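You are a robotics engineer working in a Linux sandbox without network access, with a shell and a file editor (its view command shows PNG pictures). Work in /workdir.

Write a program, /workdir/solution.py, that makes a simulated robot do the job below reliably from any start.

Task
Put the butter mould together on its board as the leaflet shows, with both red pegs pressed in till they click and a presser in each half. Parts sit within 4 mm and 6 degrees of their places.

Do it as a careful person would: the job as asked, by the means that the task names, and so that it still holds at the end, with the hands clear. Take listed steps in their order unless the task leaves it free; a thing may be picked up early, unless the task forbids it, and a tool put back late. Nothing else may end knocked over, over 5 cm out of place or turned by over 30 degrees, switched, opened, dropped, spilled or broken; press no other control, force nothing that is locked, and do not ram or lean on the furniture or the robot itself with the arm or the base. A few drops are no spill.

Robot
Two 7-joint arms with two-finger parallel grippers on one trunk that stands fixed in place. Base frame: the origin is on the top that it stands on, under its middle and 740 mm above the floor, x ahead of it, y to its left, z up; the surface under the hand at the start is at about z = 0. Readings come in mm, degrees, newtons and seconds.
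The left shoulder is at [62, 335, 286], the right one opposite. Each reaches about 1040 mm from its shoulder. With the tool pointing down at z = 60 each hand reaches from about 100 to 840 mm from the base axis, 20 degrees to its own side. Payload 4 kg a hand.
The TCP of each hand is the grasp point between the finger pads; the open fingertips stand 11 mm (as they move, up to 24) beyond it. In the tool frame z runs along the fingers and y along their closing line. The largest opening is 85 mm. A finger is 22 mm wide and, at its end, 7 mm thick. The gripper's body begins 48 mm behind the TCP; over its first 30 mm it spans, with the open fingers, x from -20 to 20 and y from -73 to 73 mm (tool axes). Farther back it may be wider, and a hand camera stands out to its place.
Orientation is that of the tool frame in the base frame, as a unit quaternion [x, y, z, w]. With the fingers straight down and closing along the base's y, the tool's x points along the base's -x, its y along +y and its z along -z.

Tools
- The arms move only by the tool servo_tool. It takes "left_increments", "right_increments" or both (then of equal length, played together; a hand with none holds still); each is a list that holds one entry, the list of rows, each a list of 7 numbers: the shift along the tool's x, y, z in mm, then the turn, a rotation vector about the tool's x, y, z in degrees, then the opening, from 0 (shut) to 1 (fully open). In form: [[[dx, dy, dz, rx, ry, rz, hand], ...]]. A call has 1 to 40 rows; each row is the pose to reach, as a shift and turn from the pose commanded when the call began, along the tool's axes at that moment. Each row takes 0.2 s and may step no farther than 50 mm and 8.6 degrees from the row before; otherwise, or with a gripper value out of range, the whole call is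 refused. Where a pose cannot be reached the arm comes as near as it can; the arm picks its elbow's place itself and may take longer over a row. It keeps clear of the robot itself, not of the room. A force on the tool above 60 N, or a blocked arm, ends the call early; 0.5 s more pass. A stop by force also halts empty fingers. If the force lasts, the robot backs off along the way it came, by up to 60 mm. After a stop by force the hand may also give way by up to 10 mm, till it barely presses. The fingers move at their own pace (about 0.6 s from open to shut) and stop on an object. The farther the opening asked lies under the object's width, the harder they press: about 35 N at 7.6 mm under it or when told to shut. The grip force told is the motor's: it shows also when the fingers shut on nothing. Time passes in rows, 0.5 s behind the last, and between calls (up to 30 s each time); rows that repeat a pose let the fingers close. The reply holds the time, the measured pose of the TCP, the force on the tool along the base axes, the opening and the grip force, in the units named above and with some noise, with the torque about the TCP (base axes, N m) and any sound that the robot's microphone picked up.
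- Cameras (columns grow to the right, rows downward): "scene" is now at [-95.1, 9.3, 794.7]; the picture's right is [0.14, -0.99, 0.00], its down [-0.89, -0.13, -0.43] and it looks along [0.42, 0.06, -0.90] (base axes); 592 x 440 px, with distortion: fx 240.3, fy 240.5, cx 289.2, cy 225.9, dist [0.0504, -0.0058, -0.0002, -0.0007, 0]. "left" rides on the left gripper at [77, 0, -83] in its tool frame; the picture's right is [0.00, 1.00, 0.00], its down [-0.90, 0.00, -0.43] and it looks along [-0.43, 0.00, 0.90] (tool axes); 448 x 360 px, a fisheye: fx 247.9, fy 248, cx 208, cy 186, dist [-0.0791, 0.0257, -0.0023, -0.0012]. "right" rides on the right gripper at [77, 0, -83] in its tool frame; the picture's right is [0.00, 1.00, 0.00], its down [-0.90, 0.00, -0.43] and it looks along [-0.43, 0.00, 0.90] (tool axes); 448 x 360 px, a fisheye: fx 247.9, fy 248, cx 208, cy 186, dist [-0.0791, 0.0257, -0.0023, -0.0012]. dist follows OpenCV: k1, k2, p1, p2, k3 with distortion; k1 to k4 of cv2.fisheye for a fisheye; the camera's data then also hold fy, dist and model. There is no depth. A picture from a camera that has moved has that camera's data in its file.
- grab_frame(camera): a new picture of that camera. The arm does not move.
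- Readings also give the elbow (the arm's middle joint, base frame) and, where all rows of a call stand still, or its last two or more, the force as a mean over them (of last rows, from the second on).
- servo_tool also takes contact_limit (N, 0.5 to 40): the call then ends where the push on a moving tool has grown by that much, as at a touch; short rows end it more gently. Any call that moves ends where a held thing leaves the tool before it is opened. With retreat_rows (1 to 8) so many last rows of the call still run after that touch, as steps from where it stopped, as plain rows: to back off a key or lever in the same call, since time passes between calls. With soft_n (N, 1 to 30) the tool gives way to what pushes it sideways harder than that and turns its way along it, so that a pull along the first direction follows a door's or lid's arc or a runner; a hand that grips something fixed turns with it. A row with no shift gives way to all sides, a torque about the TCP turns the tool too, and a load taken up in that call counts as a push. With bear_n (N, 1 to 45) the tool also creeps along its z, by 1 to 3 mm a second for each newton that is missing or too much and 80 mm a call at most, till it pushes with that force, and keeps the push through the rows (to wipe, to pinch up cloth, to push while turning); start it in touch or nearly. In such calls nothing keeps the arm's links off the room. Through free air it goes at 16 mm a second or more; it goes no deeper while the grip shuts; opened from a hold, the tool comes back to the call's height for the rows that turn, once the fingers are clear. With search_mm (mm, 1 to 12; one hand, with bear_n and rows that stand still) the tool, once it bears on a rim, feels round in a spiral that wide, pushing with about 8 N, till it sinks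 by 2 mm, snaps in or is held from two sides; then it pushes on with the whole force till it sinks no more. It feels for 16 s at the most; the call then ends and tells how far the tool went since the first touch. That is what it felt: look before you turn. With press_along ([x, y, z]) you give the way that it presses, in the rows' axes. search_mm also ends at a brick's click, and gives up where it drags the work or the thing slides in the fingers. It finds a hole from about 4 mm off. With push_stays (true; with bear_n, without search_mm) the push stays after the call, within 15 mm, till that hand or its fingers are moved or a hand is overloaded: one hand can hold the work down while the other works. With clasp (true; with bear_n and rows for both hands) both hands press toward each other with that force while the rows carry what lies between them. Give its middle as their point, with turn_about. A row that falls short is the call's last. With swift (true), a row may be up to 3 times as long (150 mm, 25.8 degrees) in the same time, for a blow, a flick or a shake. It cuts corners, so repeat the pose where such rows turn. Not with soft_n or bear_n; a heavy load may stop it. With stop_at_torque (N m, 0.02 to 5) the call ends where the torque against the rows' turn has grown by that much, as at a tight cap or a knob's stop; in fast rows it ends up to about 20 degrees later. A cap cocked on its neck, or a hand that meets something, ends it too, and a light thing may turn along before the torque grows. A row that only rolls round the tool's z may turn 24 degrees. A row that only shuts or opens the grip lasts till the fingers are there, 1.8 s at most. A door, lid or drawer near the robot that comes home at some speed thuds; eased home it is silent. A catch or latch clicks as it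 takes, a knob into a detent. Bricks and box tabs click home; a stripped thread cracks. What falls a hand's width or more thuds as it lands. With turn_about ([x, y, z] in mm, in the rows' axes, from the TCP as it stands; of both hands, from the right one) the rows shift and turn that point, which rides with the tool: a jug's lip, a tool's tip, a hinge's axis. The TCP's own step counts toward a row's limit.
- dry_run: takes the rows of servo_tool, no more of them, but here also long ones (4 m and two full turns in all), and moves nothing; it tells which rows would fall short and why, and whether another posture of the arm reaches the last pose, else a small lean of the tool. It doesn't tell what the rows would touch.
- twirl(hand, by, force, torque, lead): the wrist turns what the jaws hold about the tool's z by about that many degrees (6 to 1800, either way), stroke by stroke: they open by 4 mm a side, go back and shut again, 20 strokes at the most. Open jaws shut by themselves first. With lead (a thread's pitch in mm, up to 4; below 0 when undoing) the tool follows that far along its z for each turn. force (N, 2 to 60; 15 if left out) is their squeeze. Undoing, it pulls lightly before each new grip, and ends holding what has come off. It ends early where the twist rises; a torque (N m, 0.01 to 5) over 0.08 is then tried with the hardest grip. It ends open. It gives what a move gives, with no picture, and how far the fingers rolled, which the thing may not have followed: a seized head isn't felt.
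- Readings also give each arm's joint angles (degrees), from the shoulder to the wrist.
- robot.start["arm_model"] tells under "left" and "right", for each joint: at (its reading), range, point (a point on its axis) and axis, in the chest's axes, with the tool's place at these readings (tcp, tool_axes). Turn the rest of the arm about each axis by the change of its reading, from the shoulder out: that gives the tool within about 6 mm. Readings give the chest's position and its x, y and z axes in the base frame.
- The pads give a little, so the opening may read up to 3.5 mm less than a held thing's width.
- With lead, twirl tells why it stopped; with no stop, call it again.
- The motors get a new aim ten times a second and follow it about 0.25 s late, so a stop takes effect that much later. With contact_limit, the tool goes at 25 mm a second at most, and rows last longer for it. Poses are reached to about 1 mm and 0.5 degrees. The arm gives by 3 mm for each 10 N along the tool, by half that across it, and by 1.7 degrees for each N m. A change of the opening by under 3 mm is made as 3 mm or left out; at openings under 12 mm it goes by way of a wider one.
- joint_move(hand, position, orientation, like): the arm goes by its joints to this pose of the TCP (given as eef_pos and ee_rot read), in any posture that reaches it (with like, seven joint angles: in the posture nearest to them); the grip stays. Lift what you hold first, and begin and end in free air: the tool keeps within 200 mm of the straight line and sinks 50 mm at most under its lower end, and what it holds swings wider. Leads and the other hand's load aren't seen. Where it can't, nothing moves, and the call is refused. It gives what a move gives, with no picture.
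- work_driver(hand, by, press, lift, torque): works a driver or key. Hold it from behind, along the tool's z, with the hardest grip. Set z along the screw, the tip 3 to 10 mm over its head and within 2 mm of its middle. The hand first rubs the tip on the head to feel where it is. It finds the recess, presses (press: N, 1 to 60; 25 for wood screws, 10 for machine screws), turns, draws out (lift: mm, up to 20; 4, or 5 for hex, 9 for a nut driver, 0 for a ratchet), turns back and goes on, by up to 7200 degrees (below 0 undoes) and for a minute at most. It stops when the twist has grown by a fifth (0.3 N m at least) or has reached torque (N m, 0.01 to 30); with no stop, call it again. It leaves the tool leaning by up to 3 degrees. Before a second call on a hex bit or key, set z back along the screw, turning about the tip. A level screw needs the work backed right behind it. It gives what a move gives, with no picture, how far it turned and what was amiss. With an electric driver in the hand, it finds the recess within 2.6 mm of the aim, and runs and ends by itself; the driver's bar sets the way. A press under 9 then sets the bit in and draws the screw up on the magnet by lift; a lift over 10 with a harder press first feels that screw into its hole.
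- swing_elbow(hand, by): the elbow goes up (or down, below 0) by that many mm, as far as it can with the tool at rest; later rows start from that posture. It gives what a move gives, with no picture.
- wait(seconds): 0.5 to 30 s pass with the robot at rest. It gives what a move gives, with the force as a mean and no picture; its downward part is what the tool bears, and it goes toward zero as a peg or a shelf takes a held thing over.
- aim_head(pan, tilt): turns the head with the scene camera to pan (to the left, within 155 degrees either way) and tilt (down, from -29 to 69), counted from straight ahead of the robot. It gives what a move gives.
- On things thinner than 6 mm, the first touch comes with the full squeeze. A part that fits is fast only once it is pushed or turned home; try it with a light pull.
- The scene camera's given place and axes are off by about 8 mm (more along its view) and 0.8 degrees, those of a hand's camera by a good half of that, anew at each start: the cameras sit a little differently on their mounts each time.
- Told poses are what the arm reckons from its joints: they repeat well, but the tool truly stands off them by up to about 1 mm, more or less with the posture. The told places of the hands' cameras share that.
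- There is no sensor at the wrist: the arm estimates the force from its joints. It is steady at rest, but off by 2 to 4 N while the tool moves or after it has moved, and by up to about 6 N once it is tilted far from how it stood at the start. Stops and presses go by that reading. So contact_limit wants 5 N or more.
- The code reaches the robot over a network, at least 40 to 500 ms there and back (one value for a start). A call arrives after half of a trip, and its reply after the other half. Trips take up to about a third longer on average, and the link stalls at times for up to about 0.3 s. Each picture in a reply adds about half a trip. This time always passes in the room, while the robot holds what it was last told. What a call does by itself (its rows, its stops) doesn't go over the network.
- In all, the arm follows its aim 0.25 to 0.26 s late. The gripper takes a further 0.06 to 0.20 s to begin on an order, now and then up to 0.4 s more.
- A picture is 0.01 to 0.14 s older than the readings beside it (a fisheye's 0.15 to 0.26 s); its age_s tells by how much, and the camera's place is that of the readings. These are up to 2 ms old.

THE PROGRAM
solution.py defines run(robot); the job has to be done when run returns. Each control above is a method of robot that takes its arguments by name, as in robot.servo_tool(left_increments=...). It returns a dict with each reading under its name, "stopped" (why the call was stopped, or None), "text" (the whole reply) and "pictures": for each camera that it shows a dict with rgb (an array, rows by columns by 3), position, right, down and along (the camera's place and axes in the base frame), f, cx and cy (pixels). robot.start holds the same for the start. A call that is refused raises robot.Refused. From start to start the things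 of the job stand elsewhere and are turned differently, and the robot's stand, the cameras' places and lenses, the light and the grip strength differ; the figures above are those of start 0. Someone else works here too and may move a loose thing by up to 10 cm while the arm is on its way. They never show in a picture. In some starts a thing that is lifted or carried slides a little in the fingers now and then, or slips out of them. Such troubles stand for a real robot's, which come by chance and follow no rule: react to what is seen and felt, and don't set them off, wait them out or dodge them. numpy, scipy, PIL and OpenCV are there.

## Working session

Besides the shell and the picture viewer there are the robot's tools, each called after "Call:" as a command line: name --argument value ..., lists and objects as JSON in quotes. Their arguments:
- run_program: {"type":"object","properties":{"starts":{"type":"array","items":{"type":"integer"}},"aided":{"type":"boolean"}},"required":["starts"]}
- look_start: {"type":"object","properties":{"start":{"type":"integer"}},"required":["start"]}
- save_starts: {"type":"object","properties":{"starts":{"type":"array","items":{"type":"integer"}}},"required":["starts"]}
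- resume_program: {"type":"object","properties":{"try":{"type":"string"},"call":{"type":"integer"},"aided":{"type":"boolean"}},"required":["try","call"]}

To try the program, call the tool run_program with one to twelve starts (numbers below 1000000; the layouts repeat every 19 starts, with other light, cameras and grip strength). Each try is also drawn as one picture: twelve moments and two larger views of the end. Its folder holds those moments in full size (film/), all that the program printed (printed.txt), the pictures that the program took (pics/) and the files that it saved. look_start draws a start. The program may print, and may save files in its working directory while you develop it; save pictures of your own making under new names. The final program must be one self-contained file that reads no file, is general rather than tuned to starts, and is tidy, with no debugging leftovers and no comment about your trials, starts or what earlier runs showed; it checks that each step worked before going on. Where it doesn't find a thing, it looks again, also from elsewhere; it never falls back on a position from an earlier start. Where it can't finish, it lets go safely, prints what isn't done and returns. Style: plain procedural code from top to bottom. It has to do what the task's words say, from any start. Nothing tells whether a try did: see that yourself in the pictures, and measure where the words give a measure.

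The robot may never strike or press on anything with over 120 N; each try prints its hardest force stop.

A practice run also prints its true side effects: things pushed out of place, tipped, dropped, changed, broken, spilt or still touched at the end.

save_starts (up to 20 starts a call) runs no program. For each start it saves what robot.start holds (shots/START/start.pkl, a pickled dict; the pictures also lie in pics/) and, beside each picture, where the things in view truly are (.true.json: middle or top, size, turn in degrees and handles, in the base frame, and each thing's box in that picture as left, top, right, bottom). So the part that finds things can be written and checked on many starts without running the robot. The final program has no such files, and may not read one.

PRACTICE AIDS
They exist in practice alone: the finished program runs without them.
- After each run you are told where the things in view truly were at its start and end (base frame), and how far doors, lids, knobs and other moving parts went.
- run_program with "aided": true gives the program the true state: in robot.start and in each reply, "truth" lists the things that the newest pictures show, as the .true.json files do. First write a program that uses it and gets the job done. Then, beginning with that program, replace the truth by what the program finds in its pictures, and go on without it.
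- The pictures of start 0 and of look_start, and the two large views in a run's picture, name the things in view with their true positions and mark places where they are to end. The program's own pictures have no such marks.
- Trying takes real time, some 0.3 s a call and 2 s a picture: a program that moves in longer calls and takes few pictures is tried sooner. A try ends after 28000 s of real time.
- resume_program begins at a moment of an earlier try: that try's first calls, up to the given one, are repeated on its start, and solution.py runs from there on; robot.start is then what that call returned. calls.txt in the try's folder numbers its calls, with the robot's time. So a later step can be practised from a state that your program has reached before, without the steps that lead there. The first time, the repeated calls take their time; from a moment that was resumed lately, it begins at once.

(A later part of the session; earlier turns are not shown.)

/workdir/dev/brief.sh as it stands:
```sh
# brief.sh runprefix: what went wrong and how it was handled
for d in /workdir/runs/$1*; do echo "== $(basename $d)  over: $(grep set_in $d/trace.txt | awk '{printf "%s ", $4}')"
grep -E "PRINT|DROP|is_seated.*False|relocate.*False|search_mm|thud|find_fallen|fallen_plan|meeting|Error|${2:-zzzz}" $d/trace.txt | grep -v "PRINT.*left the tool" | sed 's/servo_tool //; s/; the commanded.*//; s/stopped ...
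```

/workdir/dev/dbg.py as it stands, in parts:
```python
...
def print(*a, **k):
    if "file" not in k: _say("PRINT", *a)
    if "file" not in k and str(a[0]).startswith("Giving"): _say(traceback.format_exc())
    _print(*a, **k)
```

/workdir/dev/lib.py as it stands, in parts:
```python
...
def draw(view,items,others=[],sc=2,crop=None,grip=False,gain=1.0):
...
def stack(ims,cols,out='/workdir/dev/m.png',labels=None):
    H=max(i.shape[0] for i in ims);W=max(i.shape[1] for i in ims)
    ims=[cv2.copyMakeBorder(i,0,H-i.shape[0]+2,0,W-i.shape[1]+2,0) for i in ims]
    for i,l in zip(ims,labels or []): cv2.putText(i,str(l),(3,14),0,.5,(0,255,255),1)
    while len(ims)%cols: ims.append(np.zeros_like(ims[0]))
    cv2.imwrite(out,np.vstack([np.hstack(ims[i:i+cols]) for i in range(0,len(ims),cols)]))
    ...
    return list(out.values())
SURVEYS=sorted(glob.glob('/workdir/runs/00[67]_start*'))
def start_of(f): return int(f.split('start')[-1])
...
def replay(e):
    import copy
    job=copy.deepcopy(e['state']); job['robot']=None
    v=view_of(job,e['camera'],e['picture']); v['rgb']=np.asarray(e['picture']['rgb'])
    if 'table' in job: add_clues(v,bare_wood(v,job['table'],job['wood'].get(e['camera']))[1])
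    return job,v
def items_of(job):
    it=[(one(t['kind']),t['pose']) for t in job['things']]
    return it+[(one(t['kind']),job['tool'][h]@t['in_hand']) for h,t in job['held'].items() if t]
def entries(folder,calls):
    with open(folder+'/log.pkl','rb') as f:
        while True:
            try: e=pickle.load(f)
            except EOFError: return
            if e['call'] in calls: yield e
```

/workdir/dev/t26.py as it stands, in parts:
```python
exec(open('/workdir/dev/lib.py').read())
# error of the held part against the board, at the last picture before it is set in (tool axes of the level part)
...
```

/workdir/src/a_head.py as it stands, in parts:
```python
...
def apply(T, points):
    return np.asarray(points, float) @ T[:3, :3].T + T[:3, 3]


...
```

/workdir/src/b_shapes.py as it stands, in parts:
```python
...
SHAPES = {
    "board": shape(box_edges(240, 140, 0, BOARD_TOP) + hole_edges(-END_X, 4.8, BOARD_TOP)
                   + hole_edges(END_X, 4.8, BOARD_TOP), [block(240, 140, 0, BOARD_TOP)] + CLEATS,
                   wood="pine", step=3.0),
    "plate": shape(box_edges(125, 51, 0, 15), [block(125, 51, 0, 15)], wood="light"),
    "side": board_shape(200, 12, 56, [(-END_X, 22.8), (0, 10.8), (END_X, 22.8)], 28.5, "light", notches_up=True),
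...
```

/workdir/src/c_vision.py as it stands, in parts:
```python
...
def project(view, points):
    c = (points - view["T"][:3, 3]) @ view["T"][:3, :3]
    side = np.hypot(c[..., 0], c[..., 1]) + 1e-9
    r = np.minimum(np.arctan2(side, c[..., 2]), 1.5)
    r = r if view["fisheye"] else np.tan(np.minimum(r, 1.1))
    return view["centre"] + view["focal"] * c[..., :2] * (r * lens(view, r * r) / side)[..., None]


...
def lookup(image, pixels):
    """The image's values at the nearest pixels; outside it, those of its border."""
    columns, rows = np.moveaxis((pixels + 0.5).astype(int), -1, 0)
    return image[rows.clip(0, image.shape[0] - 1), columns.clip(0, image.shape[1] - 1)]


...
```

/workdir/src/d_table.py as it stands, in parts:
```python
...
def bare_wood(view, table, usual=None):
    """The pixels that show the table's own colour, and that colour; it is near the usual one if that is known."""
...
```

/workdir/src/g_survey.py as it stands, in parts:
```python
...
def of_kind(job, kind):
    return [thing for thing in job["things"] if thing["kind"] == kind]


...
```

Call:
run_program --starts '[9,10,11,12,13,14,15,16,17,18]' --aided true

```text
start 9: the program ran to its end; ended at 634 s after 332 calls; force stops 0; side effects: none; picture: runs/021_start9/film.png
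truly, at the start (base frame, mm): mould board middle [268.0, 284.0, 14.0], turned -101.0 degrees; carved plate middle [435.0, 302.0, 8.0], turned -96.0 degrees; long side board middle [410.0, -97.0, 36.0], turned -118.0 degrees; thick end board middle [426.0, 512.0, 28.0], turned -39.0 degrees; butter presser middle [275.0, -285.0, 34.0], turned -130.0 degrees; long side board middle [456.0, -121.0, 36.0], turned -118.0 degrees; thick end board middle [197.0, 490.0, 28.0], turned -88.0 degrees; butter presser middle [442.0, -450.0, 34.0], turned 135.0 degrees; thin divider middle [364.0, -73.0, 28.0], turned -118.0 degrees; locking peg middle [189.0, -161.0, 50.0], turned -110.0 degrees; locking peg middle [236.0, -178.0, 50.0], turned -110.0 degrees; draining rack middle [410.0, -97.0, 10.0], turned -118.0 degrees; leaflet middle [644.0, 118.0, 133.0], turned -89.0 degrees; butter crock middle [620.0, 520.0, 59.0], turned -90.0 degrees; peg block middle [213.0, -169.0, 23.0], turned -110.0 degrees; cream crock middle [620.0, -320.0, 59.0], turned -90.0 degrees
truly, at the end (base frame, mm): mould board middle [269.0, 283.0, 14.0], turned -101.0 degrees; long side board middle [300.0, 277.0, 48.0], turned -101.0 degrees; thick end board middle [254.0, 209.0, 48.0], turned -11.0 degrees; butter presser middle [276.0, 317.0, 69.0], turned 79.0 degrees; long side board middle [238.0, 289.0, 48.0], turned 79.0 degrees; thick end board middle [283.0, 356.0, 48.0], turned 169.0 degrees; butter presser middle [262.0, 250.0, 69.0], turned -101.0 degrees; thin divider middle [269.0, 283.0, 55.0], turned -11.0 degrees; locking peg middle [283.0, 356.0, 53.0], turned -27.0 degrees; locking peg middle [254.0, 209.0, 53.0], turned -58.0 degrees; peg block middle [213.0, -169.0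, 23.0], turned -110.0 degrees; butter crock middle [620.0, 520.0, 59.0], turned -90.0 degrees; draining rack middle [410.0, -97.0, 10.0], turned -118.0 degrees
The mould is together.

start 10: the program ran to its end; ended at 1132 s after 537 calls; force stops 0; side effects: none; picture: runs/021_start10/film.png
truly, at the start (base frame, mm): mould board middle [224.0, 250.0, 14.0], turned -83.0 degrees; carved plate middle [396.0, 76.0, 8.0], turned 89.0 degrees; long side board middle [257.0, -107.0, 36.0], turned -62.0 degrees; thick end board middle [157.0, 471.0, 28.0], turned -67.0 degrees; butter presser middle [254.0, -401.0, 34.0], turned -161.0 degrees; long side board middle [303.0, -83.0, 36.0], turned -62.0 degrees; thick end board middle [314.0, 503.0, 28.0], turned 133.0 degrees; butter presser middle [404.0, -101.0, 34.0], turned -100.0 degrees; thin divider middle [211.0, -131.0, 28.0], turned -62.0 degrees; locking peg middle [159.0, -284.0, 50.0], turned -56.0 degrees; locking peg middle [201.0, -256.0, 50.0], turned -56.0 degrees; leaflet middle [579.0, 107.0, 133.0], turned -90.0 degrees; cream crock middle [570.0, -320.0, 59.0], turned -90.0 degrees; draining rack middle [257.0, -107.0, 10.0], turned -62.0 degrees; butter crock middle [570.0, 520.0, 59.0], turned -90.0 degrees; peg block middle [180.0, -270.0, 23.0], turned -56.0 degrees
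truly, at the end (base frame, mm): mould board middle [224.0, 250.0, 14.0], turned -83.0 degrees; long side board middle [192.0, 246.0, 48.0], turned -83.0 degrees; thick end board middle [214.0, 325.0, 48.0], turned -173.0 degrees; butter presser middle [220.0, 284.0, 69.0], turned 96.0 degrees; long side board middle [256.0, 254.0, 48.0], turned -83.0 degrees; thick end board middle [233.0, 175.0, 48.0], turned -173.0 degrees; butter presser middle [228.0, 217.0, 69.0], turned -83.0 degrees; thin divider middle [224.0, 250.0, 55.0], turned -173.0 degrees; locking peg middle [233.0, 176.0, 53.0], turned -76.0 degrees; locking peg middle [215.0, 325.0, 53.0], turned -112.0 degrees; draining rack middle [257.0, -107.0, 10.0], turned -63.0 degrees; peg block middle [180.0, -269.0, 23.0], turned -56.0 degrees; butter crock middle [570.0, 520.0, 59.0], turned -90.0 degrees; leaflet middle [579.0, 107.0, 133.0], turned -90.0 degrees
Trouble: the right arm didn't get there (stopped in row 6 (right hand): the held thing left the tool; the commanded pose is now the measured one).
Trouble: the left arm didn't get there (stopped in row 9 (left hand): the held thing left the tool; the commanded pose is now the measured one).
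Trouble: no hand can take the peg.
Trouble: the fingers didn't get hold of the peg.
Trouble: the left arm didn't get there (stopped in row 3 (left hand): the held thing left the tool; the commanded pose is now the measured one).
Trouble: no clear way for the right arm.
Trouble: no clear way for the right arm.
Trouble: no clear way for the right arm.
Trouble: no clear way for the right arm.
Trouble: no clear way for the right arm.
Trouble: the right arm didn't get there (stopped in row 33 (right hand): the held thing left the tool; the commanded pose is now the measured one).
Trouble: the presser has been moved.
The mould is together.

start 11: the program ran to its end; ended at 570 s after 317 calls; force stops 0; side effects: none; picture: runs/021_start11/film.png
truly, at the start (base frame, mm): mould board middle [278.0, 250.0, 14.0], turned 170.0 degrees; carved plate middle [406.0, 527.0, 8.0], turned 71.0 degrees; long side board middle [217.0, -16.0, 36.0], turned -56.0 degrees; thick end board middle [292.0, 406.0, 28.0], turned -27.0 degrees; butter presser middle [278.0, -289.0, 34.0], turned -174.0 degrees; long side board middle [260.0, 13.0, 36.0], turned -56.0 degrees; thick end board middle [277.0, 544.0, 28.0], turned -14.0 degrees; butter presser middle [468.0, -55.0, 34.0], turned -14.0 degrees; thin divider middle [174.0, -44.0, 28.0], turned -56.0 degrees; locking peg middle [152.0, -200.0, 50.0], turned -72.0 degrees; locking peg middle [199.0, -184.0, 50.0], turned -72.0 degrees; leaflet middle [602.0, 233.0, 133.0], turned -93.0 degrees; butter crock middle [620.0, 520.0, 59.0], turned -90.0 degrees; draining rack middle [217.0, -16.0, 10.0], turned -56.0 degrees; peg block middle [175.0, -192.0, 23.0], turned -72.0 degrees; cream crock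 middle [620.0, -320.0, 59.0], turned -90.0 degrees
truly, at the end (base frame, mm): mould board middle [278.0, 250.0, 14.0], turned 170.0 degrees; long side board middle [273.0, 220.0, 48.0], turned -11.0 degrees; thick end board middle [205.0, 264.0, 48.0], turned -100.0 degrees; butter presser middle [245.0, 257.0, 69.0], turned 170.0 degrees; long side board middle [284.0, 282.0, 48.0], turned -10.0 degrees; thick end board middle [353.0, 237.0, 48.0], turned -101.0 degrees; butter presser middle [313.0, 245.0, 69.0], turned -10.0 degrees; thin divider middle [278.0, 251.0, 55.0], turned 80.0 degrees; locking peg middle [205.0, 264.0, 54.0], turned -55.0 degrees; locking peg middle [352.0, 237.0, 53.0], turned 5.0 degrees; peg block middle [175.0, -192.0, 23.0], turned -72.0 degrees; draining rack middle [215.0, -17.0, 10.0], turned -56.0 degrees; leaflet middle [602.0, 233.0, 133.0], turned -93.0 degrees
The mould is together.

start 12: the program ran to its end; ended at 700 s after 362 calls; force stops 0; side effects: none; picture: runs/021_start12/film.png
truly, at the start (base frame, mm): mould board middle [196.0, 135.0, 14.0], turned -115.0 degrees; carved plate middle [425.0, 59.0, 8.0], turned -25.0 degrees; long side board middle [379.0, -251.0, 36.0], turned -85.0 degrees; thick end board middle [430.0, 261.0, 28.0], turned 66.0 degrees; butter presser middle [379.0, -532.0, 34.0], turned 129.0 degrees; long side board middle [430.0, -246.0, 36.0], turned -85.0 degrees; thick end board middle [370.0, 363.0, 28.0], turned 20.0 degrees; butter presser middle [109.0, -189.0, 34.0], turned -168.0 degrees; thin divider middle [327.0, -256.0, 28.0], turned -85.0 degrees; locking peg middle [231.0, -435.0, 50.0], turned -72.0 degrees; locking peg middle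 [278.0, -420.0, 50.0], turned -72.0 degrees; cream crock middle [620.0, -520.0, 59.0], turned -90.0 degrees; leaflet middle [635.0, -98.0, 133.0], turned -86.0 degrees; peg block middle [255.0, -428.0, 23.0], turned -72.0 degrees; draining rack middle [379.0, -251.0, 10.0], turned -85.0 degrees; butter crock middle [620.0, 320.0, 59.0], turned -90.0 degrees
truly, at the end (base frame, mm): mould board middle [196.0, 135.0, 14.0], turned -115.0 degrees; carved plate middle [425.0, 59.0, 8.0], turned -25.0 degrees; long side board middle [379.0, -251.0, 36.0], turned -85.0 degrees; thick end board middle [430.0, 261.0, 28.0], turned 66.0 degrees; butter presser middle [379.0, -532.0, 34.0], turned 129.0 degrees; long side board middle [430.0, -246.0, 36.0], turned -85.0 degrees; thick end board middle [370.0, 363.0, 28.0], turned 20.0 degrees; butter presser middle [109.0, -189.0, 34.0], turned -168.0 degrees; thin divider middle [327.0, -256.0, 28.0], turned -85.0 degrees; leaflet middle [635.0, -98.0, 133.0], turned -86.0 degrees; butter crock middle [620.0, 320.0, 59.0], turned -90.0 degrees; draining rack middle [379.0, -251.0, 10.0], turned -85.0 degrees
Trouble: the plate isn't where it was.
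Trouble: the plate isn't where it was.
Trouble: the plate isn't where it was.
Trouble: the plate isn't where it was.
Trouble: the plate isn't where it was.
Trouble: the plate isn't where it was.
Trouble: the plate isn't where it was.
Trouble: the plate isn't where it was.
Trouble: the plate isn't where it was.
Trouble: the plate isn't where it was.
Trouble: the plate isn't where it was.
Trouble: the plate isn't where it was.
Trouble: the plate isn't where it was.
Trouble: the plate isn't where it was.
Giving up: too many attempts have failed.
Not done: plate, side, side, end, end, divider, peg, peg, presser, presser

start 13: the program ran to its end; ended at 588 s after 329 calls; force stops 0; side effects: none; picture: runs/021_start13/film.png
truly, at the start (base frame, mm): mould board middle [223.0, -43.0, 14.0], turned -86.0 degrees; carved plate middle [309.0, 206.0, 8.0], turned -131.0 degrees; long side board middle [271.0, -409.0, 36.0], turned -72.0 degrees; thick end board middle [29.0, 160.0, 28.0], turned 166.0 degrees; butter presser middle [257.0, -590.0, 34.0], turned -87.0 degrees; long side board middle [321.0, -393.0, 36.0], turned -72.0 degrees; thick end board middle [151.0, 253.0, 28.0], turned -92.0 degrees; butter presser middle [185.0, -225.0, 34.0], turned -147.0 degrees; thin divider middle [222.0, -425.0, 28.0], turned -72.0 degrees; locking peg middle [70.0, -579.0, 50.0], turned -73.0 degrees; cream crock middle [520.0, -620.0, 59.0], turned -90.0 degrees; leaflet middle [518.0, -175.0, 133.0], turned -87.0 degrees; butter crock middle [520.0, 220.0, 59.0], turned -90.0 degrees; draining rack middle [271.0, -409.0, 10.0], turned -72.0 degrees
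truly, at the end (base frame, mm): mould board middle [223.0, -42.0, 14.0], turned -86.0 degrees; carved plate middle [223.0, -42.0, 28.0], turned -86.0 degrees; long side board middle [191.0, -44.0, 48.0], turned 94.0 degrees; thick end board middle [229.0, -117.0, 48.0], turned -176.0 degrees; butter presser middle [221.0, -8.0, 69.0], turned 94.0 degrees; long side board middle [255.0, -40.0, 48.0], turned 94.0 degrees; thick end board middle [218.0, 33.0, 48.0], turned 4.0 degrees; butter presser middle [226.0, -77.0, 69.0], turned -86.0 degrees; thin divider middle [223.0, -43.0, 55.0], turned 4.0 degrees; locking peg middle [228.0, -117.0, 53.0], turned 79.0 degrees; locking peg middle [218.0, 33.0, 53.0], turned 80.0 degrees; leaflet middle [518.0, -175.0, 133.0], turned -87.0 degrees; butter crock middle [520.0, 220.0, 59.0], turned -90.0 degrees; draining rack middle [271.0, -409.0, 10.0], turned -72.0 degrees
The mould is together.

start 14: the program ran to its end; ended at 752 s after 322 calls; force stops 0; side effects: none; picture: runs/021_start14/film.png
truly, at the start (base frame, mm): mould board middle [178.0, 97.0, 14.0], turned -89.0 degrees; carved plate middle [422.0, 192.0, 8.0], turned 29.0 degrees; long side board middle [164.0, -176.0, 36.0], turned -88.0 degrees; thick end board middle [353.0, 316.0, 28.0], turned -49.0 degrees; butter presser middle [299.0, -467.0, 34.0], turned 51.0 degrees; long side board middle [216.0, -174.0, 36.0], turned -88.0 degrees; thick end board middle [260.0, 430.0, 28.0], turned 130.0 degrees; butter presser middle [326.0, -58.0, 34.0], turned -140.0 degrees; thin divider middle [112.0, -177.0, 28.0], turned -88.0 degrees; locking peg middle [151.0, -460.0, 50.0], turned -129.0 degrees; locking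 peg middle [190.0, -492.0, 50.0], turned -129.0 degrees; cream crock middle [520.0, -520.0, 59.0], turned -90.0 degrees; leaflet middle [529.0, -100.0, 133.0], turned -90.0 degrees; peg block middle [171.0, -476.0, 23.0], turned -129.0 degrees; butter crock middle [520.0, 320.0, 59.0], turned -90.0 degrees
truly, at the end (base frame, mm): mould board middle [178.0, 97.0, 14.0], turned -89.0 degrees; long side board middle [146.0, 96.0, 48.0], turned 91.0 degrees; thick end board middle [180.0, 21.0, 48.0], turned -179.0 degrees; butter presser middle [178.0, 131.0, 69.0], turned -88.0 degrees; long side board middle [211.0, 98.0, 48.0], turned -89.0 degrees; thick end board middle [177.0, 172.0, 48.0], turned -179.0 degrees; butter presser middle [180.0, 61.0, 69.0], turned -89.0 degrees; thin divider middle [179.0, 97.0, 55.0], turned -178.0 degrees; locking peg middle [176.0, 172.0, 54.0], turned -41.0 degrees; locking peg middle [180.0, 22.0, 53.0], turned -12.0 degrees; draining rack middle [163.0, -176.0, 10.0], turned -88.0 degrees; leaflet middle [529.0, -100.0, 133.0], turned -90.0 degrees; peg block middle [171.0, -476.0, 23.0], turned -129.0 degrees
The mould is together.

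start 15: the program ran to its end; ended at 955 s after 455 calls; force stops 0; side effects: none; picture: runs/021_start15/film.png
truly, at the start (base frame, mm): mould board middle [245.0, 247.0, 14.0], turned -87.0 degrees; carved plate middle [310.0, 489.0, 8.0], turned -126.0 degrees; long side board middle [184.0, -3.0, 36.0], turned -79.0 degrees; butter presser middle [141.0, -222.0, 34.0], turned 51.0 degrees; long side board middle [235.0, 8.0, 36.0], turned -79.0 degrees; thick end board middle [175.0, 604.0, 28.0], turned -61.0 degrees; butter presser middle [461.0, -237.0, 34.0], turned -70.0 degrees; thin divider middle [133.0, -13.0, 28.0], turned -79.0 degrees; locking peg middle [293.0, -207.0, 50.0], turned -61.0 degrees; locking peg middle [337.0, -182.0, 50.0], turned -61.0 degrees; butter crock middle [570.0, 570.0, 59.0], turned -90.0 degrees; cream crock middle [570.0, -270.0, 59.0], turned -90.0 degrees; peg block middle [315.0, -195.0, 23.0], turned -61.0 degrees; leaflet middle [587.0, 266.0, 133.0], turned -89.0 degrees
truly, at the end (base frame, mm): mould board middle [245.0, 247.0, 14.0], turned -87.0 degrees; carved plate middle [245.0, 247.0, 28.0], turned 93.0 degrees; long side board middle [277.0, 249.0, 48.0], turned -87.0 degrees; thick end board middle [74.0, 438.0, 28.0], turned 54.0 degrees; butter presser middle [141.0, -222.0, 34.0], turned 51.0 degrees; long side board middle [213.0, 245.0, 48.0], turned -87.0 degrees; thick end board middle [249.0, 172.0, 48.0], turned -177.0 degrees; butter presser middle [461.0, -237.0, 34.0], turned -70.0 degrees; thin divider middle [133.0, -13.0, 28.0], turned -78.0 degrees; locking peg middle [293.0, -207.0, 50.0], turned -61.0 degrees; locking peg middle [337.0, -182.0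, 50.0], turned -61.0 degrees; draining rack middle [184.0, -3.0, 10.0], turned -78.0 degrees; peg block middle [315.0, -195.0, 23.0], turned -61.0 degrees
Trouble: the left arm didn't get there (stopped in row 7 (left hand): the held thing left the tool; the commanded pose is now the measured one).
Trouble: the board isn't where it was.
Trouble: no hand can take the end.
Trouble: no hand can take the end.
Trouble: no hand can take the end.
Trouble: no hand can take the end.
Trouble: no hand can take the end.
Trouble: no hand can take the end.
Trouble: no hand can take the end.
Trouble: no hand can take the end.
Trouble: no hand can take the end.
Trouble: no hand can take the end.
Trouble: no hand can take the end.
Trouble: no hand can take the end.
Trouble: no hand can take the end.
Trouble: no hand can take the end.
Giving up: too many attempts have failed.
Not done: end, divider, peg, peg, presser, presser

start 16: the program ran to its end; ended at 614 s after 323 calls; force stops 0; side effects: none; picture: runs/021_start16/film.png
truly, at the start (base frame, mm): mould board middle [218.0, 201.0, 14.0], turned -1.0 degrees; carved plate middle [331.0, -3.0, 8.0], turned -106.0 degrees; long side board middle [276.0, -195.0, 36.0], turned -98.0 degrees; thick end board middle [146.0, 442.0, 28.0], turned 120.0 degrees; butter presser middle [214.0, -461.0, 34.0], turned -110.0 degrees; long side board middle [327.0, -202.0, 36.0], turned -98.0 degrees; thick end board middle [325.0, 374.0, 28.0], turned 89.0 degrees; butter presser middle [545.0, -287.0, 34.0], turned -98.0 degrees; thin divider middle [224.0, -187.0, 28.0], turned -98.0 degrees; locking peg middle [268.0, -349.0, 50.0], turned -96.0 degrees; locking peg middle [317.0, -354.0, 50.0],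 turned -96.0 degrees; cream crock middle [620.0, -420.0, 59.0], turned -90.0 degrees; peg block middle [293.0, -352.0, 23.0], turned -96.0 degrees; leaflet middle [607.0, 80.0, 133.0], turned -102.0 degrees; draining rack middle [276.0, -195.0, 10.0], turned -98.0 degrees
truly, at the end (base frame, mm): mould board middle [218.0, 201.0, 14.0], turned -1.0 degrees; long side board middle [218.0, 233.0, 48.0], turned 179.0 degrees; thick end board middle [293.0, 200.0, 48.0], turned -91.0 degrees; butter presser middle [253.0, 201.0, 69.0], turned -1.0 degrees; long side board middle [217.0, 169.0, 48.0], turned -1.0 degrees; thick end board middle [143.0, 203.0, 48.0], turned 89.0 degrees; butter presser middle [184.0, 202.0, 69.0], turned -1.0 degrees; thin divider middle [218.0, 202.0, 55.0], turned 89.0 degrees; locking peg middle [293.0, 200.0, 53.0], turned -164.0 degrees; locking peg middle [143.0, 203.0, 53.0], turned -13.0 degrees; draining rack middle [274.0, -194.0, 10.0], turned -98.0 degrees; peg block middle [293.0, -352.0, 23.0], turned -96.0 degrees; butter crock middle [620.0, 420.0, 59.0], turned -90.0 degrees; leaflet middle [607.0, 80.0, 133.0], turned -102.0 degrees
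The mould is together.

start 17: the program ran to its end; ended at 680 s after 359 calls; force stops 0; side effects: none; picture: runs/021_start17/film.png
truly, at the start (base frame, mm): mould board middle [193.0, 133.0, 14.0], turned 84.0 degrees; carved plate middle [368.0, 73.0, 8.0], turned -88.0 degrees; long side board middle [171.0, -158.0, 36.0], turned -65.0 degrees; thick end board middle [255.0, 388.0, 28.0], turned 27.0 degrees; butter presser middle [361.0, -173.0, 34.0], turned -130.0 degrees; long side board middle [218.0, -136.0, 36.0], turned -65.0 degrees; thick end board middle [200.0, 535.0, 28.0], turned -50.0 degrees; butter presser middle [262.0, -480.0, 34.0], turned 81.0 degrees; thin divider middle [124.0, -180.0, 28.0], turned -65.0 degrees; locking peg middle [192.0, -354.0, 50.0], turned -75.0 degrees; locking peg middle [241.0, -341.0, 50.0], turned -75.0 degrees; leaflet middle [584.0, 21.0, 133.0], turned -89.0 degrees; butter crock middle [570.0, 470.0, 59.0], turned -90.0 degrees; cream crock middle [570.0, -370.0, 59.0], turned -90.0 degrees; peg block middle [217.0, -347.0, 23.0], turned -75.0 degrees; draining rack middle [171.0, -158.0, 10.0], turned -65.0 degrees
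truly, at the end (base frame, mm): mould board middle [193.0, 133.0, 14.0], turned 84.0 degrees; long side board middle [225.0, 129.0, 48.0], turned -96.0 degrees; thick end board middle [185.0, 58.0, 48.0], turned -6.0 degrees; butter presser middle [189.0, 98.0, 69.0], turned 84.0 degrees; long side board middle [161.0, 136.0, 48.0], turned 84.0 degrees; thick end board middle [201.0, 207.0, 48.0], turned 174.0 degrees; butter presser middle [197.0, 167.0, 69.0], turned 83.0 degrees; thin divider middle [193.0, 132.0, 55.0], turned 174.0 degrees; locking peg middle [201.0, 208.0, 53.0], turned -141.0 degrees; locking peg middle [185.0, 59.0, 53.0], turned -171.0 degrees; peg block middle [216.0, -347.0, 23.0], turned -75.0 degrees; draining rack middle [170.0, -158.0, 10.0], turned -65.0 degrees; leaflet middle [584.0, 21.0, 133.0], turned -89.0 degrees; cream crock middle [570.0, -370.0, 59.0], turned -90.0 degrees
Trouble: the right arm didn't get there (stopped in row 11 (right hand): the held thing left the tool; the commanded pose is now the measured one).
The mould is together.

start 18: the program ran to its end; ended at 654 s after 329 calls; force stops 0; side effects: none; picture: runs/021_start18/film.png
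truly, at the start (base frame, mm): mould board middle [156.0, 125.0, 14.0], turned -88.0 degrees; carved plate middle [337.0, 116.0, 8.0], turned -48.0 degrees; long side board middle [127.0, -151.0, 36.0], turned -81.0 degrees; thick end board middle [401.0, 296.0, 28.0], turned -63.0 degrees; butter presser middle [318.0, -146.0, 34.0], turned -35.0 degrees; long side board middle [179.0, -143.0, 36.0], turned -81.0 degrees; thick end board middle [295.0, 352.0, 28.0], turned -177.0 degrees; butter presser middle [383.0, -360.0, 34.0], turned 128.0 degrees; thin divider middle [76.0, -158.0, 28.0], turned -81.0 degrees; locking peg middle [244.0, -363.0, 50.0], turned -101.0 degrees; locking peg middle [293.0, -373.0, 50.0], turned -101.0 degrees; leaflet middle [535.0, -39.0, 133.0], turned -96.0 degrees; cream crock middle [520.0, -420.0, 59.0], turned -90.0 degrees; peg block middle [268.0, -368.0, 23.0], turned -101.0 degrees; butter crock middle [520.0, 420.0, 59.0], turned -90.0 degrees
truly, at the end (base frame, mm): mould board middle [156.0, 125.0, 14.0], turned -88.0 degrees; long side board middle [124.0, 124.0, 48.0], turned 92.0 degrees; thick end board middle [159.0, 50.0, 48.0], turned -178.0 degrees; butter presser middle [157.0, 90.0, 69.0], turned 92.0 degrees; long side board middle [188.0, 126.0, 48.0], turned -88.0 degrees; thick end board middle [153.0, 200.0, 48.0], turned 2.0 degrees; butter presser middle [155.0, 159.0, 69.0], turned -87.0 degrees; thin divider middle [156.0, 125.0, 55.0], turned -178.0 degrees; locking peg middle [153.0, 200.0, 53.0], turned -43.0 degrees; locking peg middle [159.0, 50.0, 53.0], turned -13.0 degrees; peg block middle [268.0, -368.0, 23.0], turned -101.0 degrees; draining rack middle [125.0, -151.0, 10.0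], turned -81.0 degrees; leaflet middle [535.0, -39.0, 133.0], turned -96.0 degrees; cream crock middle [520.0, -420.0, 59.0], turned -90.0 degrees
The mould is together.
```

```bash
cd /workdir; grep -E "survey|relocate|find_fallen|find_mount|_plan" runs/021_start12/trace.txt | head -14 | cut -c1-260; sh dev/brief.sh 021_start10 "left the tool|direct_plan peg|joint_move"; sh dev/brief.sh 021_start15 "left the tool|direct_plan end" | head -24
```

```text
[27] find_mount (array([-4.2, -1.5, -6. , -0.5, -0.1, -0.5]), np.int64(1319)) (38.5s)
[37] find_mount (array([-1.1,  3.2, -3.6, -0.4,  0.1, -0.2]), np.int64(1578)) (48.9s)
[37] survey plate[425.  59.   0. 154.   0.] board[196. 135.   0.  66.   0.] end[370. 362.   0.  20.   0.] side[ 378. -250.    9.   96.    0.] side[ 430. -246.    8.   96.    0.] block[ 254. -428.    0.  108.    0.] peg[ 231. -436.    6.    0.    0.] end[430. 2
[37] direct_plan plate right tilt 0 cost 27 w51.0 at [ 0.   0.  23.1] (0.5s)
[40] relocate plate False [425.2  58.7   0.1 154.5   0.1] q[0.92, 0.47, 0.43, 0.34, 0.44] (0.5s)
[59] find_fallen plate True [0.95, 0.94, 0.94, 0.93]  [425.6  59.5   8.3   0.   -0.    1. ]  (9.8s)
[59] direct_plan plate right tilt 0 cost 25 w51.0 at [ 0.   0.  23.1] (0.4s)
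[64] relocate plate False [425.6  59.5   0.8 154.5   0.2] q[0.93, 0.41, 0.48, 0.4, 0.54] (0.6s)
[82] find_fallen plate True [0.95, 0.94, 0.93, 0.93]  [425.2  59.5   7.8  -0.   -0.    1. ]  (9.3s)
[82] direct_plan plate right tilt 0 cost 26 w51.0 at [ 0.   0.  23.1] (0.4s)
[89] relocate plate False [425.3  59.5   0.3 154.6   0.4] q[0.94, 0.96, 0.47, 0.57, 0.45] (0.6s)
[108] find_fallen plate True [0.94, 0.94, 0.94, 0.93]  [425.1  58.9   7.7  -0.   -0.    1. ]  (10.5s)
[108] direct_plan plate right tilt 0 cost 27 w51.0 at [ 0.   0.  23.1] (0.7s)
[113] relocate plate False [425.2  58.9   0.2 154.5   0.3] q[0.95, 0.44, 0.53, 0.34, 0.4] (0.6s)
== 021_start10  over: -0.4 -0.3 3.4 0.6 -0.1 -0.8 -2.8 -2.8 0.9 -0.1 
[40] joint_move left {'hand': 'left'} STOP:  pos [194.9  95.5 280.1] F [ 0.3  0.2 -1.5] w 85.1 []
[53] right {} STOP: slip r6; pos [396.3  76.  136. ] F [ 0.9 -0.5 -1.2] w 8.8 []
[75] find_fallen plate True [0.94, 0.94, 0.93, 0.93]  [397.1  74.3   7.3  -0.   -0.    1. ]  (10.3s)
[228] direct_plan peg left tilt 27 cost 31 w18.0 at [ 4.7  2.7 96.9] (1.4s)
[228] direct_plan peg left tilt 14 cost 21 w18.0 at [ 0.   2.9 96.5] (3.1s)
[245] left {} STOP: slip r9;  pos [ 266.8 -102.7  226.9] F [ 0.3 -0.7 -0.2] w 0.0 ['heard: thud']
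[253] joint_move left {'hand': 'left'} STOP:  pos [305.  -94.2 280.5] F [ 0.   0.6 -0.7] w 84.8 []
[264] find_fallen peg True [0.91, 0.91, 0.86, 0.86]  [ 223.  -164.    11.6    0.7    0.7    0. ]  (10.0s)
[264] direct_plan peg left tilt 27 cost 31 w18.0 at [ 4.7  2.7 96.9] (1.4s)
[264] direct_plan peg none (0.0s)
[297] direct_plan peg none (0.0s)
[297] fallen_plan peg none (12.7s)
[297] PRINT Trouble: no hand can take the peg.
[313] find_fallen peg True [0.86, 0.86, 0.85, 0.85]  [ 222.3 -164.6   12.9   -0.8   -0.6   -0. ]  (8.3s)
[313] direct_plan peg none (0.0s)
[313] fallen_plan peg left tilt 27 cost 121 w8 at [-19.2 -14.9   3.7] (19.3s)
[328] PRINT Trouble: the fingers didn't get hold of the peg.
[329] left {} STOP: slip r3;  pos [ 253.4 -141.7   77.3] F [-0.4 -0.6 -1.3] w 0.0 []
[348] find_fallen peg True [0.86, 0.85, 0.85, 0.85]  [ 222.2 -164.3   12.3   -0.8   -0.6   -0. ]  (8.8s)
[348] direct_plan peg none (0.0s)
[348] fallen_plan peg left tilt 38 cost 130 w8 at [-19.4 -13.8   2.4] (12.0s)
[361] meeting [ 416.3   37.7  157.  -142.2   61.3] left at [-19.4 -13.9   2.2] z [ 0.  -0.9 -0.4] right at [ 1.5  2.5 96.5] z [-0.   1.  -0.3] (0.0s)
[379] PRINT Trouble: no clear way for the right arm.
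[381] PRINT Trouble: no clear way for the right arm.
[383] PRINT Trouble: no clear way for the right arm.
[385] PRINT Trouble: no clear way for the right arm.
[387] PRINT Trouble: no clear way for the right arm.
[389] right {} STOP: slip r33 pos [ 272.9 -150.5  262.8] F [-0.9  4.  -1.2] w 0.0 ['heard: thud']
[411] find_fallen peg True [0.94, 0.91, 0.91, 0.91]  [ 318.6 -341.1    6.4   -0.2    1.     0.1]  (7.8s)
[411] direct_plan peg none (0.0s)
[411] fallen_plan peg left tilt 14 cost 110 w8 at [-5.1 22.1 30.5] (13.6s)
[426] meeting [333.   28.2 132.5 -13.4  35.2] left at [-4.5 22.1 30.2] z [ 0.  -0.6 -0.8] right at [ 1.5 -2.5 96.5] z [-0.   0.8 -0.7] (0.0s)
[431] joint_move left {'hand': 'left'} STOP:  pos [332.1  29.1 170.4] F [-0.7 -0.2 -1.1] w 7.7 []
[450] joint_move right {'hand': 'right'} STOP:  pos [215.8 321.5 229.4] F [ 0.1  0.5 -1.8] w 17.9 []
[470] joint_move right {'hand': 'right'} STOP:  pos [ 403.7 -100.9  202.5] F [ 0.5 -0.5 -1. ] w 35.5 []
[495] PRINT Trouble: the presser has been moved.
[537] PRINT The mould is together.
== 021_start15  over: -0.0 -0.6 -0.8 -0.4 
[47] left {} STOP: slip r7;  pos [311.1 490.1 156.1] F [ 0.3  0.6 -2.3] w 26.7 ['heard: thud']
[64] find_fallen plate True [0.94, 0.94, 0.94, 0.94]  [307.4 489.6   8.4   0.   -0.    1. ]  (11.5s)
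[82] relocate board False [243.7 247.5  -0.8  92.4   0.6] q[0.43, 0.66, 0.58, 0.44, 0.22] (0.9s)
[82] PRINT Trouble: the board isn't where it was.
[163] direct_plan end left tilt 14 cost 12 w22.0 at [ 2.9 -0.  54.8] (0.2s)
[163] direct_plan end none (0.1s)
[187] direct_plan end none (0.1s)
[187] fallen_plan end none (1.4s)
[187] PRINT Trouble: no hand can take the end.
[210] find_fallen end True [0.83, 0.81, 0.81, 0.81]  [ 73.2 437.9  27.9  -0.    0.    1. ]  (9.5s)
[210] direct_plan end none (0.1s)
[210] fallen_plan end none (1.3s)
[210] PRINT Trouble: no hand can take the end.
[229] find_fallen end True [0.81, 0.79, 0.79, 0.79]  [ 73.1 437.9  28.    0.   -0.    1. ]  (8.6s)
[229] direct_plan end none (0.1s)
[229] fallen_plan end none (1.3s)
[229] PRINT Trouble: no hand can take the end.
[250] find_fallen end True [0.81, 0.8, 0.79, 0.79]  [ 73. 438.  28.   0.   0.   1.]  (9.0s)
[250] direct_plan end none (0.1s)
[250] fallen_plan end none (1.3s)
[250] PRINT Trouble: no hand can take the end.
[269] find_fallen end True [0.81, 0.77, 0.76, 0.75]  [ 73.1 437.8  28.8   0.    0.    1. ]  (9.6s)
[269] direct_plan end none (0.1s)
```

```bash
cd /workdir && cat > dev/t27.py <<'EOF'
exec(open('/workdir/dev/lib.py').read())
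ims=[]
for run,calls in (('021_start12',(40,)),('021_start15',(82,206)),('021_start10',(260,326))):
  for e in entries('/workdir/runs/'+run,calls):
    job,v=replay(e); ims.append(draw(v,items_of(job),sc=1.25,gain=1.15)); print(run,e['call'],e['stack'])
    if run=='021_start12':
        th=of_kind(job,'plate')[0]; pts=apply(th['pose'],SHAPES['plate']['body']); u=project(v,pts)
        usual=bare_wood(v,job['table'],job['wood'].get(e['camera']))[1]
        print(usual,job['wood'],np.median(lookup(v['tint'],u)-usual,axis=0),lookup(v['likely']['light'],u).mean())
stack(ims,3)
EOF
python3 dev/t27.py; grep -E "^\[(20[0-9]|25[4-9]|26[0-4])\] pic" runs/021_start15/trace.txt | head -3; grep -E "^\[(25[4-9]|26[0-4]|31[4-9]|32[0-9])\] " runs/021_start10/trace.txt | cut -c1-130
```

```text
021_start12 40 ['fill', 'take', 'come_down', 'look']
[5.31 0.17 0.2 ] {'left': array([5.04, 0.13, 0.14], dtype=float32), 'right': array([5.15, 0.19, 0.2 ], dtype=float32)} [ 0.23 -0.17 -0.14] 0.0033858805
021_start15 82 ['line_up', 'outer', 'look_at_load', 'look']
[205] pic 53 left tour/visit_station/look
[258] pic 64 left tour/visit_station/look
[263] pic 65 left tour/visit_station/look
[254] pic 64 left tour/visit_station/look
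[259] pic 65 right tour/visit_station/look
[264] pic 66 right tour/visit_station/look
[264] relocate block True [ 180.5 -269.     0.7  124.8    0.3] q[0.87] (0.4s)
[264] relocate presser True [ 403.5 -100.3    0.3   80.4    0.3] q[0.87] (0.5s)
[264] relocate rack True [ 257.1 -106.8   -0.1  117.4    0.2] q[0.88] (0.5s)
[264] find_fallen peg True [0.91, 0.91, 0.86, 0.86]  [ 223.  -164.    11.6    0.7    0.7    0. ]  (10.0s)
[264] direct_plan peg left tilt 27 cost 31 w18.0 at [ 4.7  2.7 96.9] (1.4s)
[264] direct_plan peg none (0.0s)
[322] pic 78 left take/come_down/look
[322] relocate peg True [ 258.1 -138.6   14.4  122.4   92.1] q[0.79] (0.1s)
[325] pic 79 left take/come_down/look
[325] relocate peg True [ 257.  -139.1   15.1  122.5   92.2] q[0.72] (0.1s)
[328] PRINT Trouble: the fingers didn't get hold of the peg.
[329] servo_tool left {} STOP: stopped in row 3 (left hand): the held thing left the tool;  pos [ 253.4 -141.7   77.3] F [-0.4 -0.
[329] PRINT Trouble: the left arm didn't get there (stopped in row 3 (left hand): the held thing left the tool; the commanded pose
```

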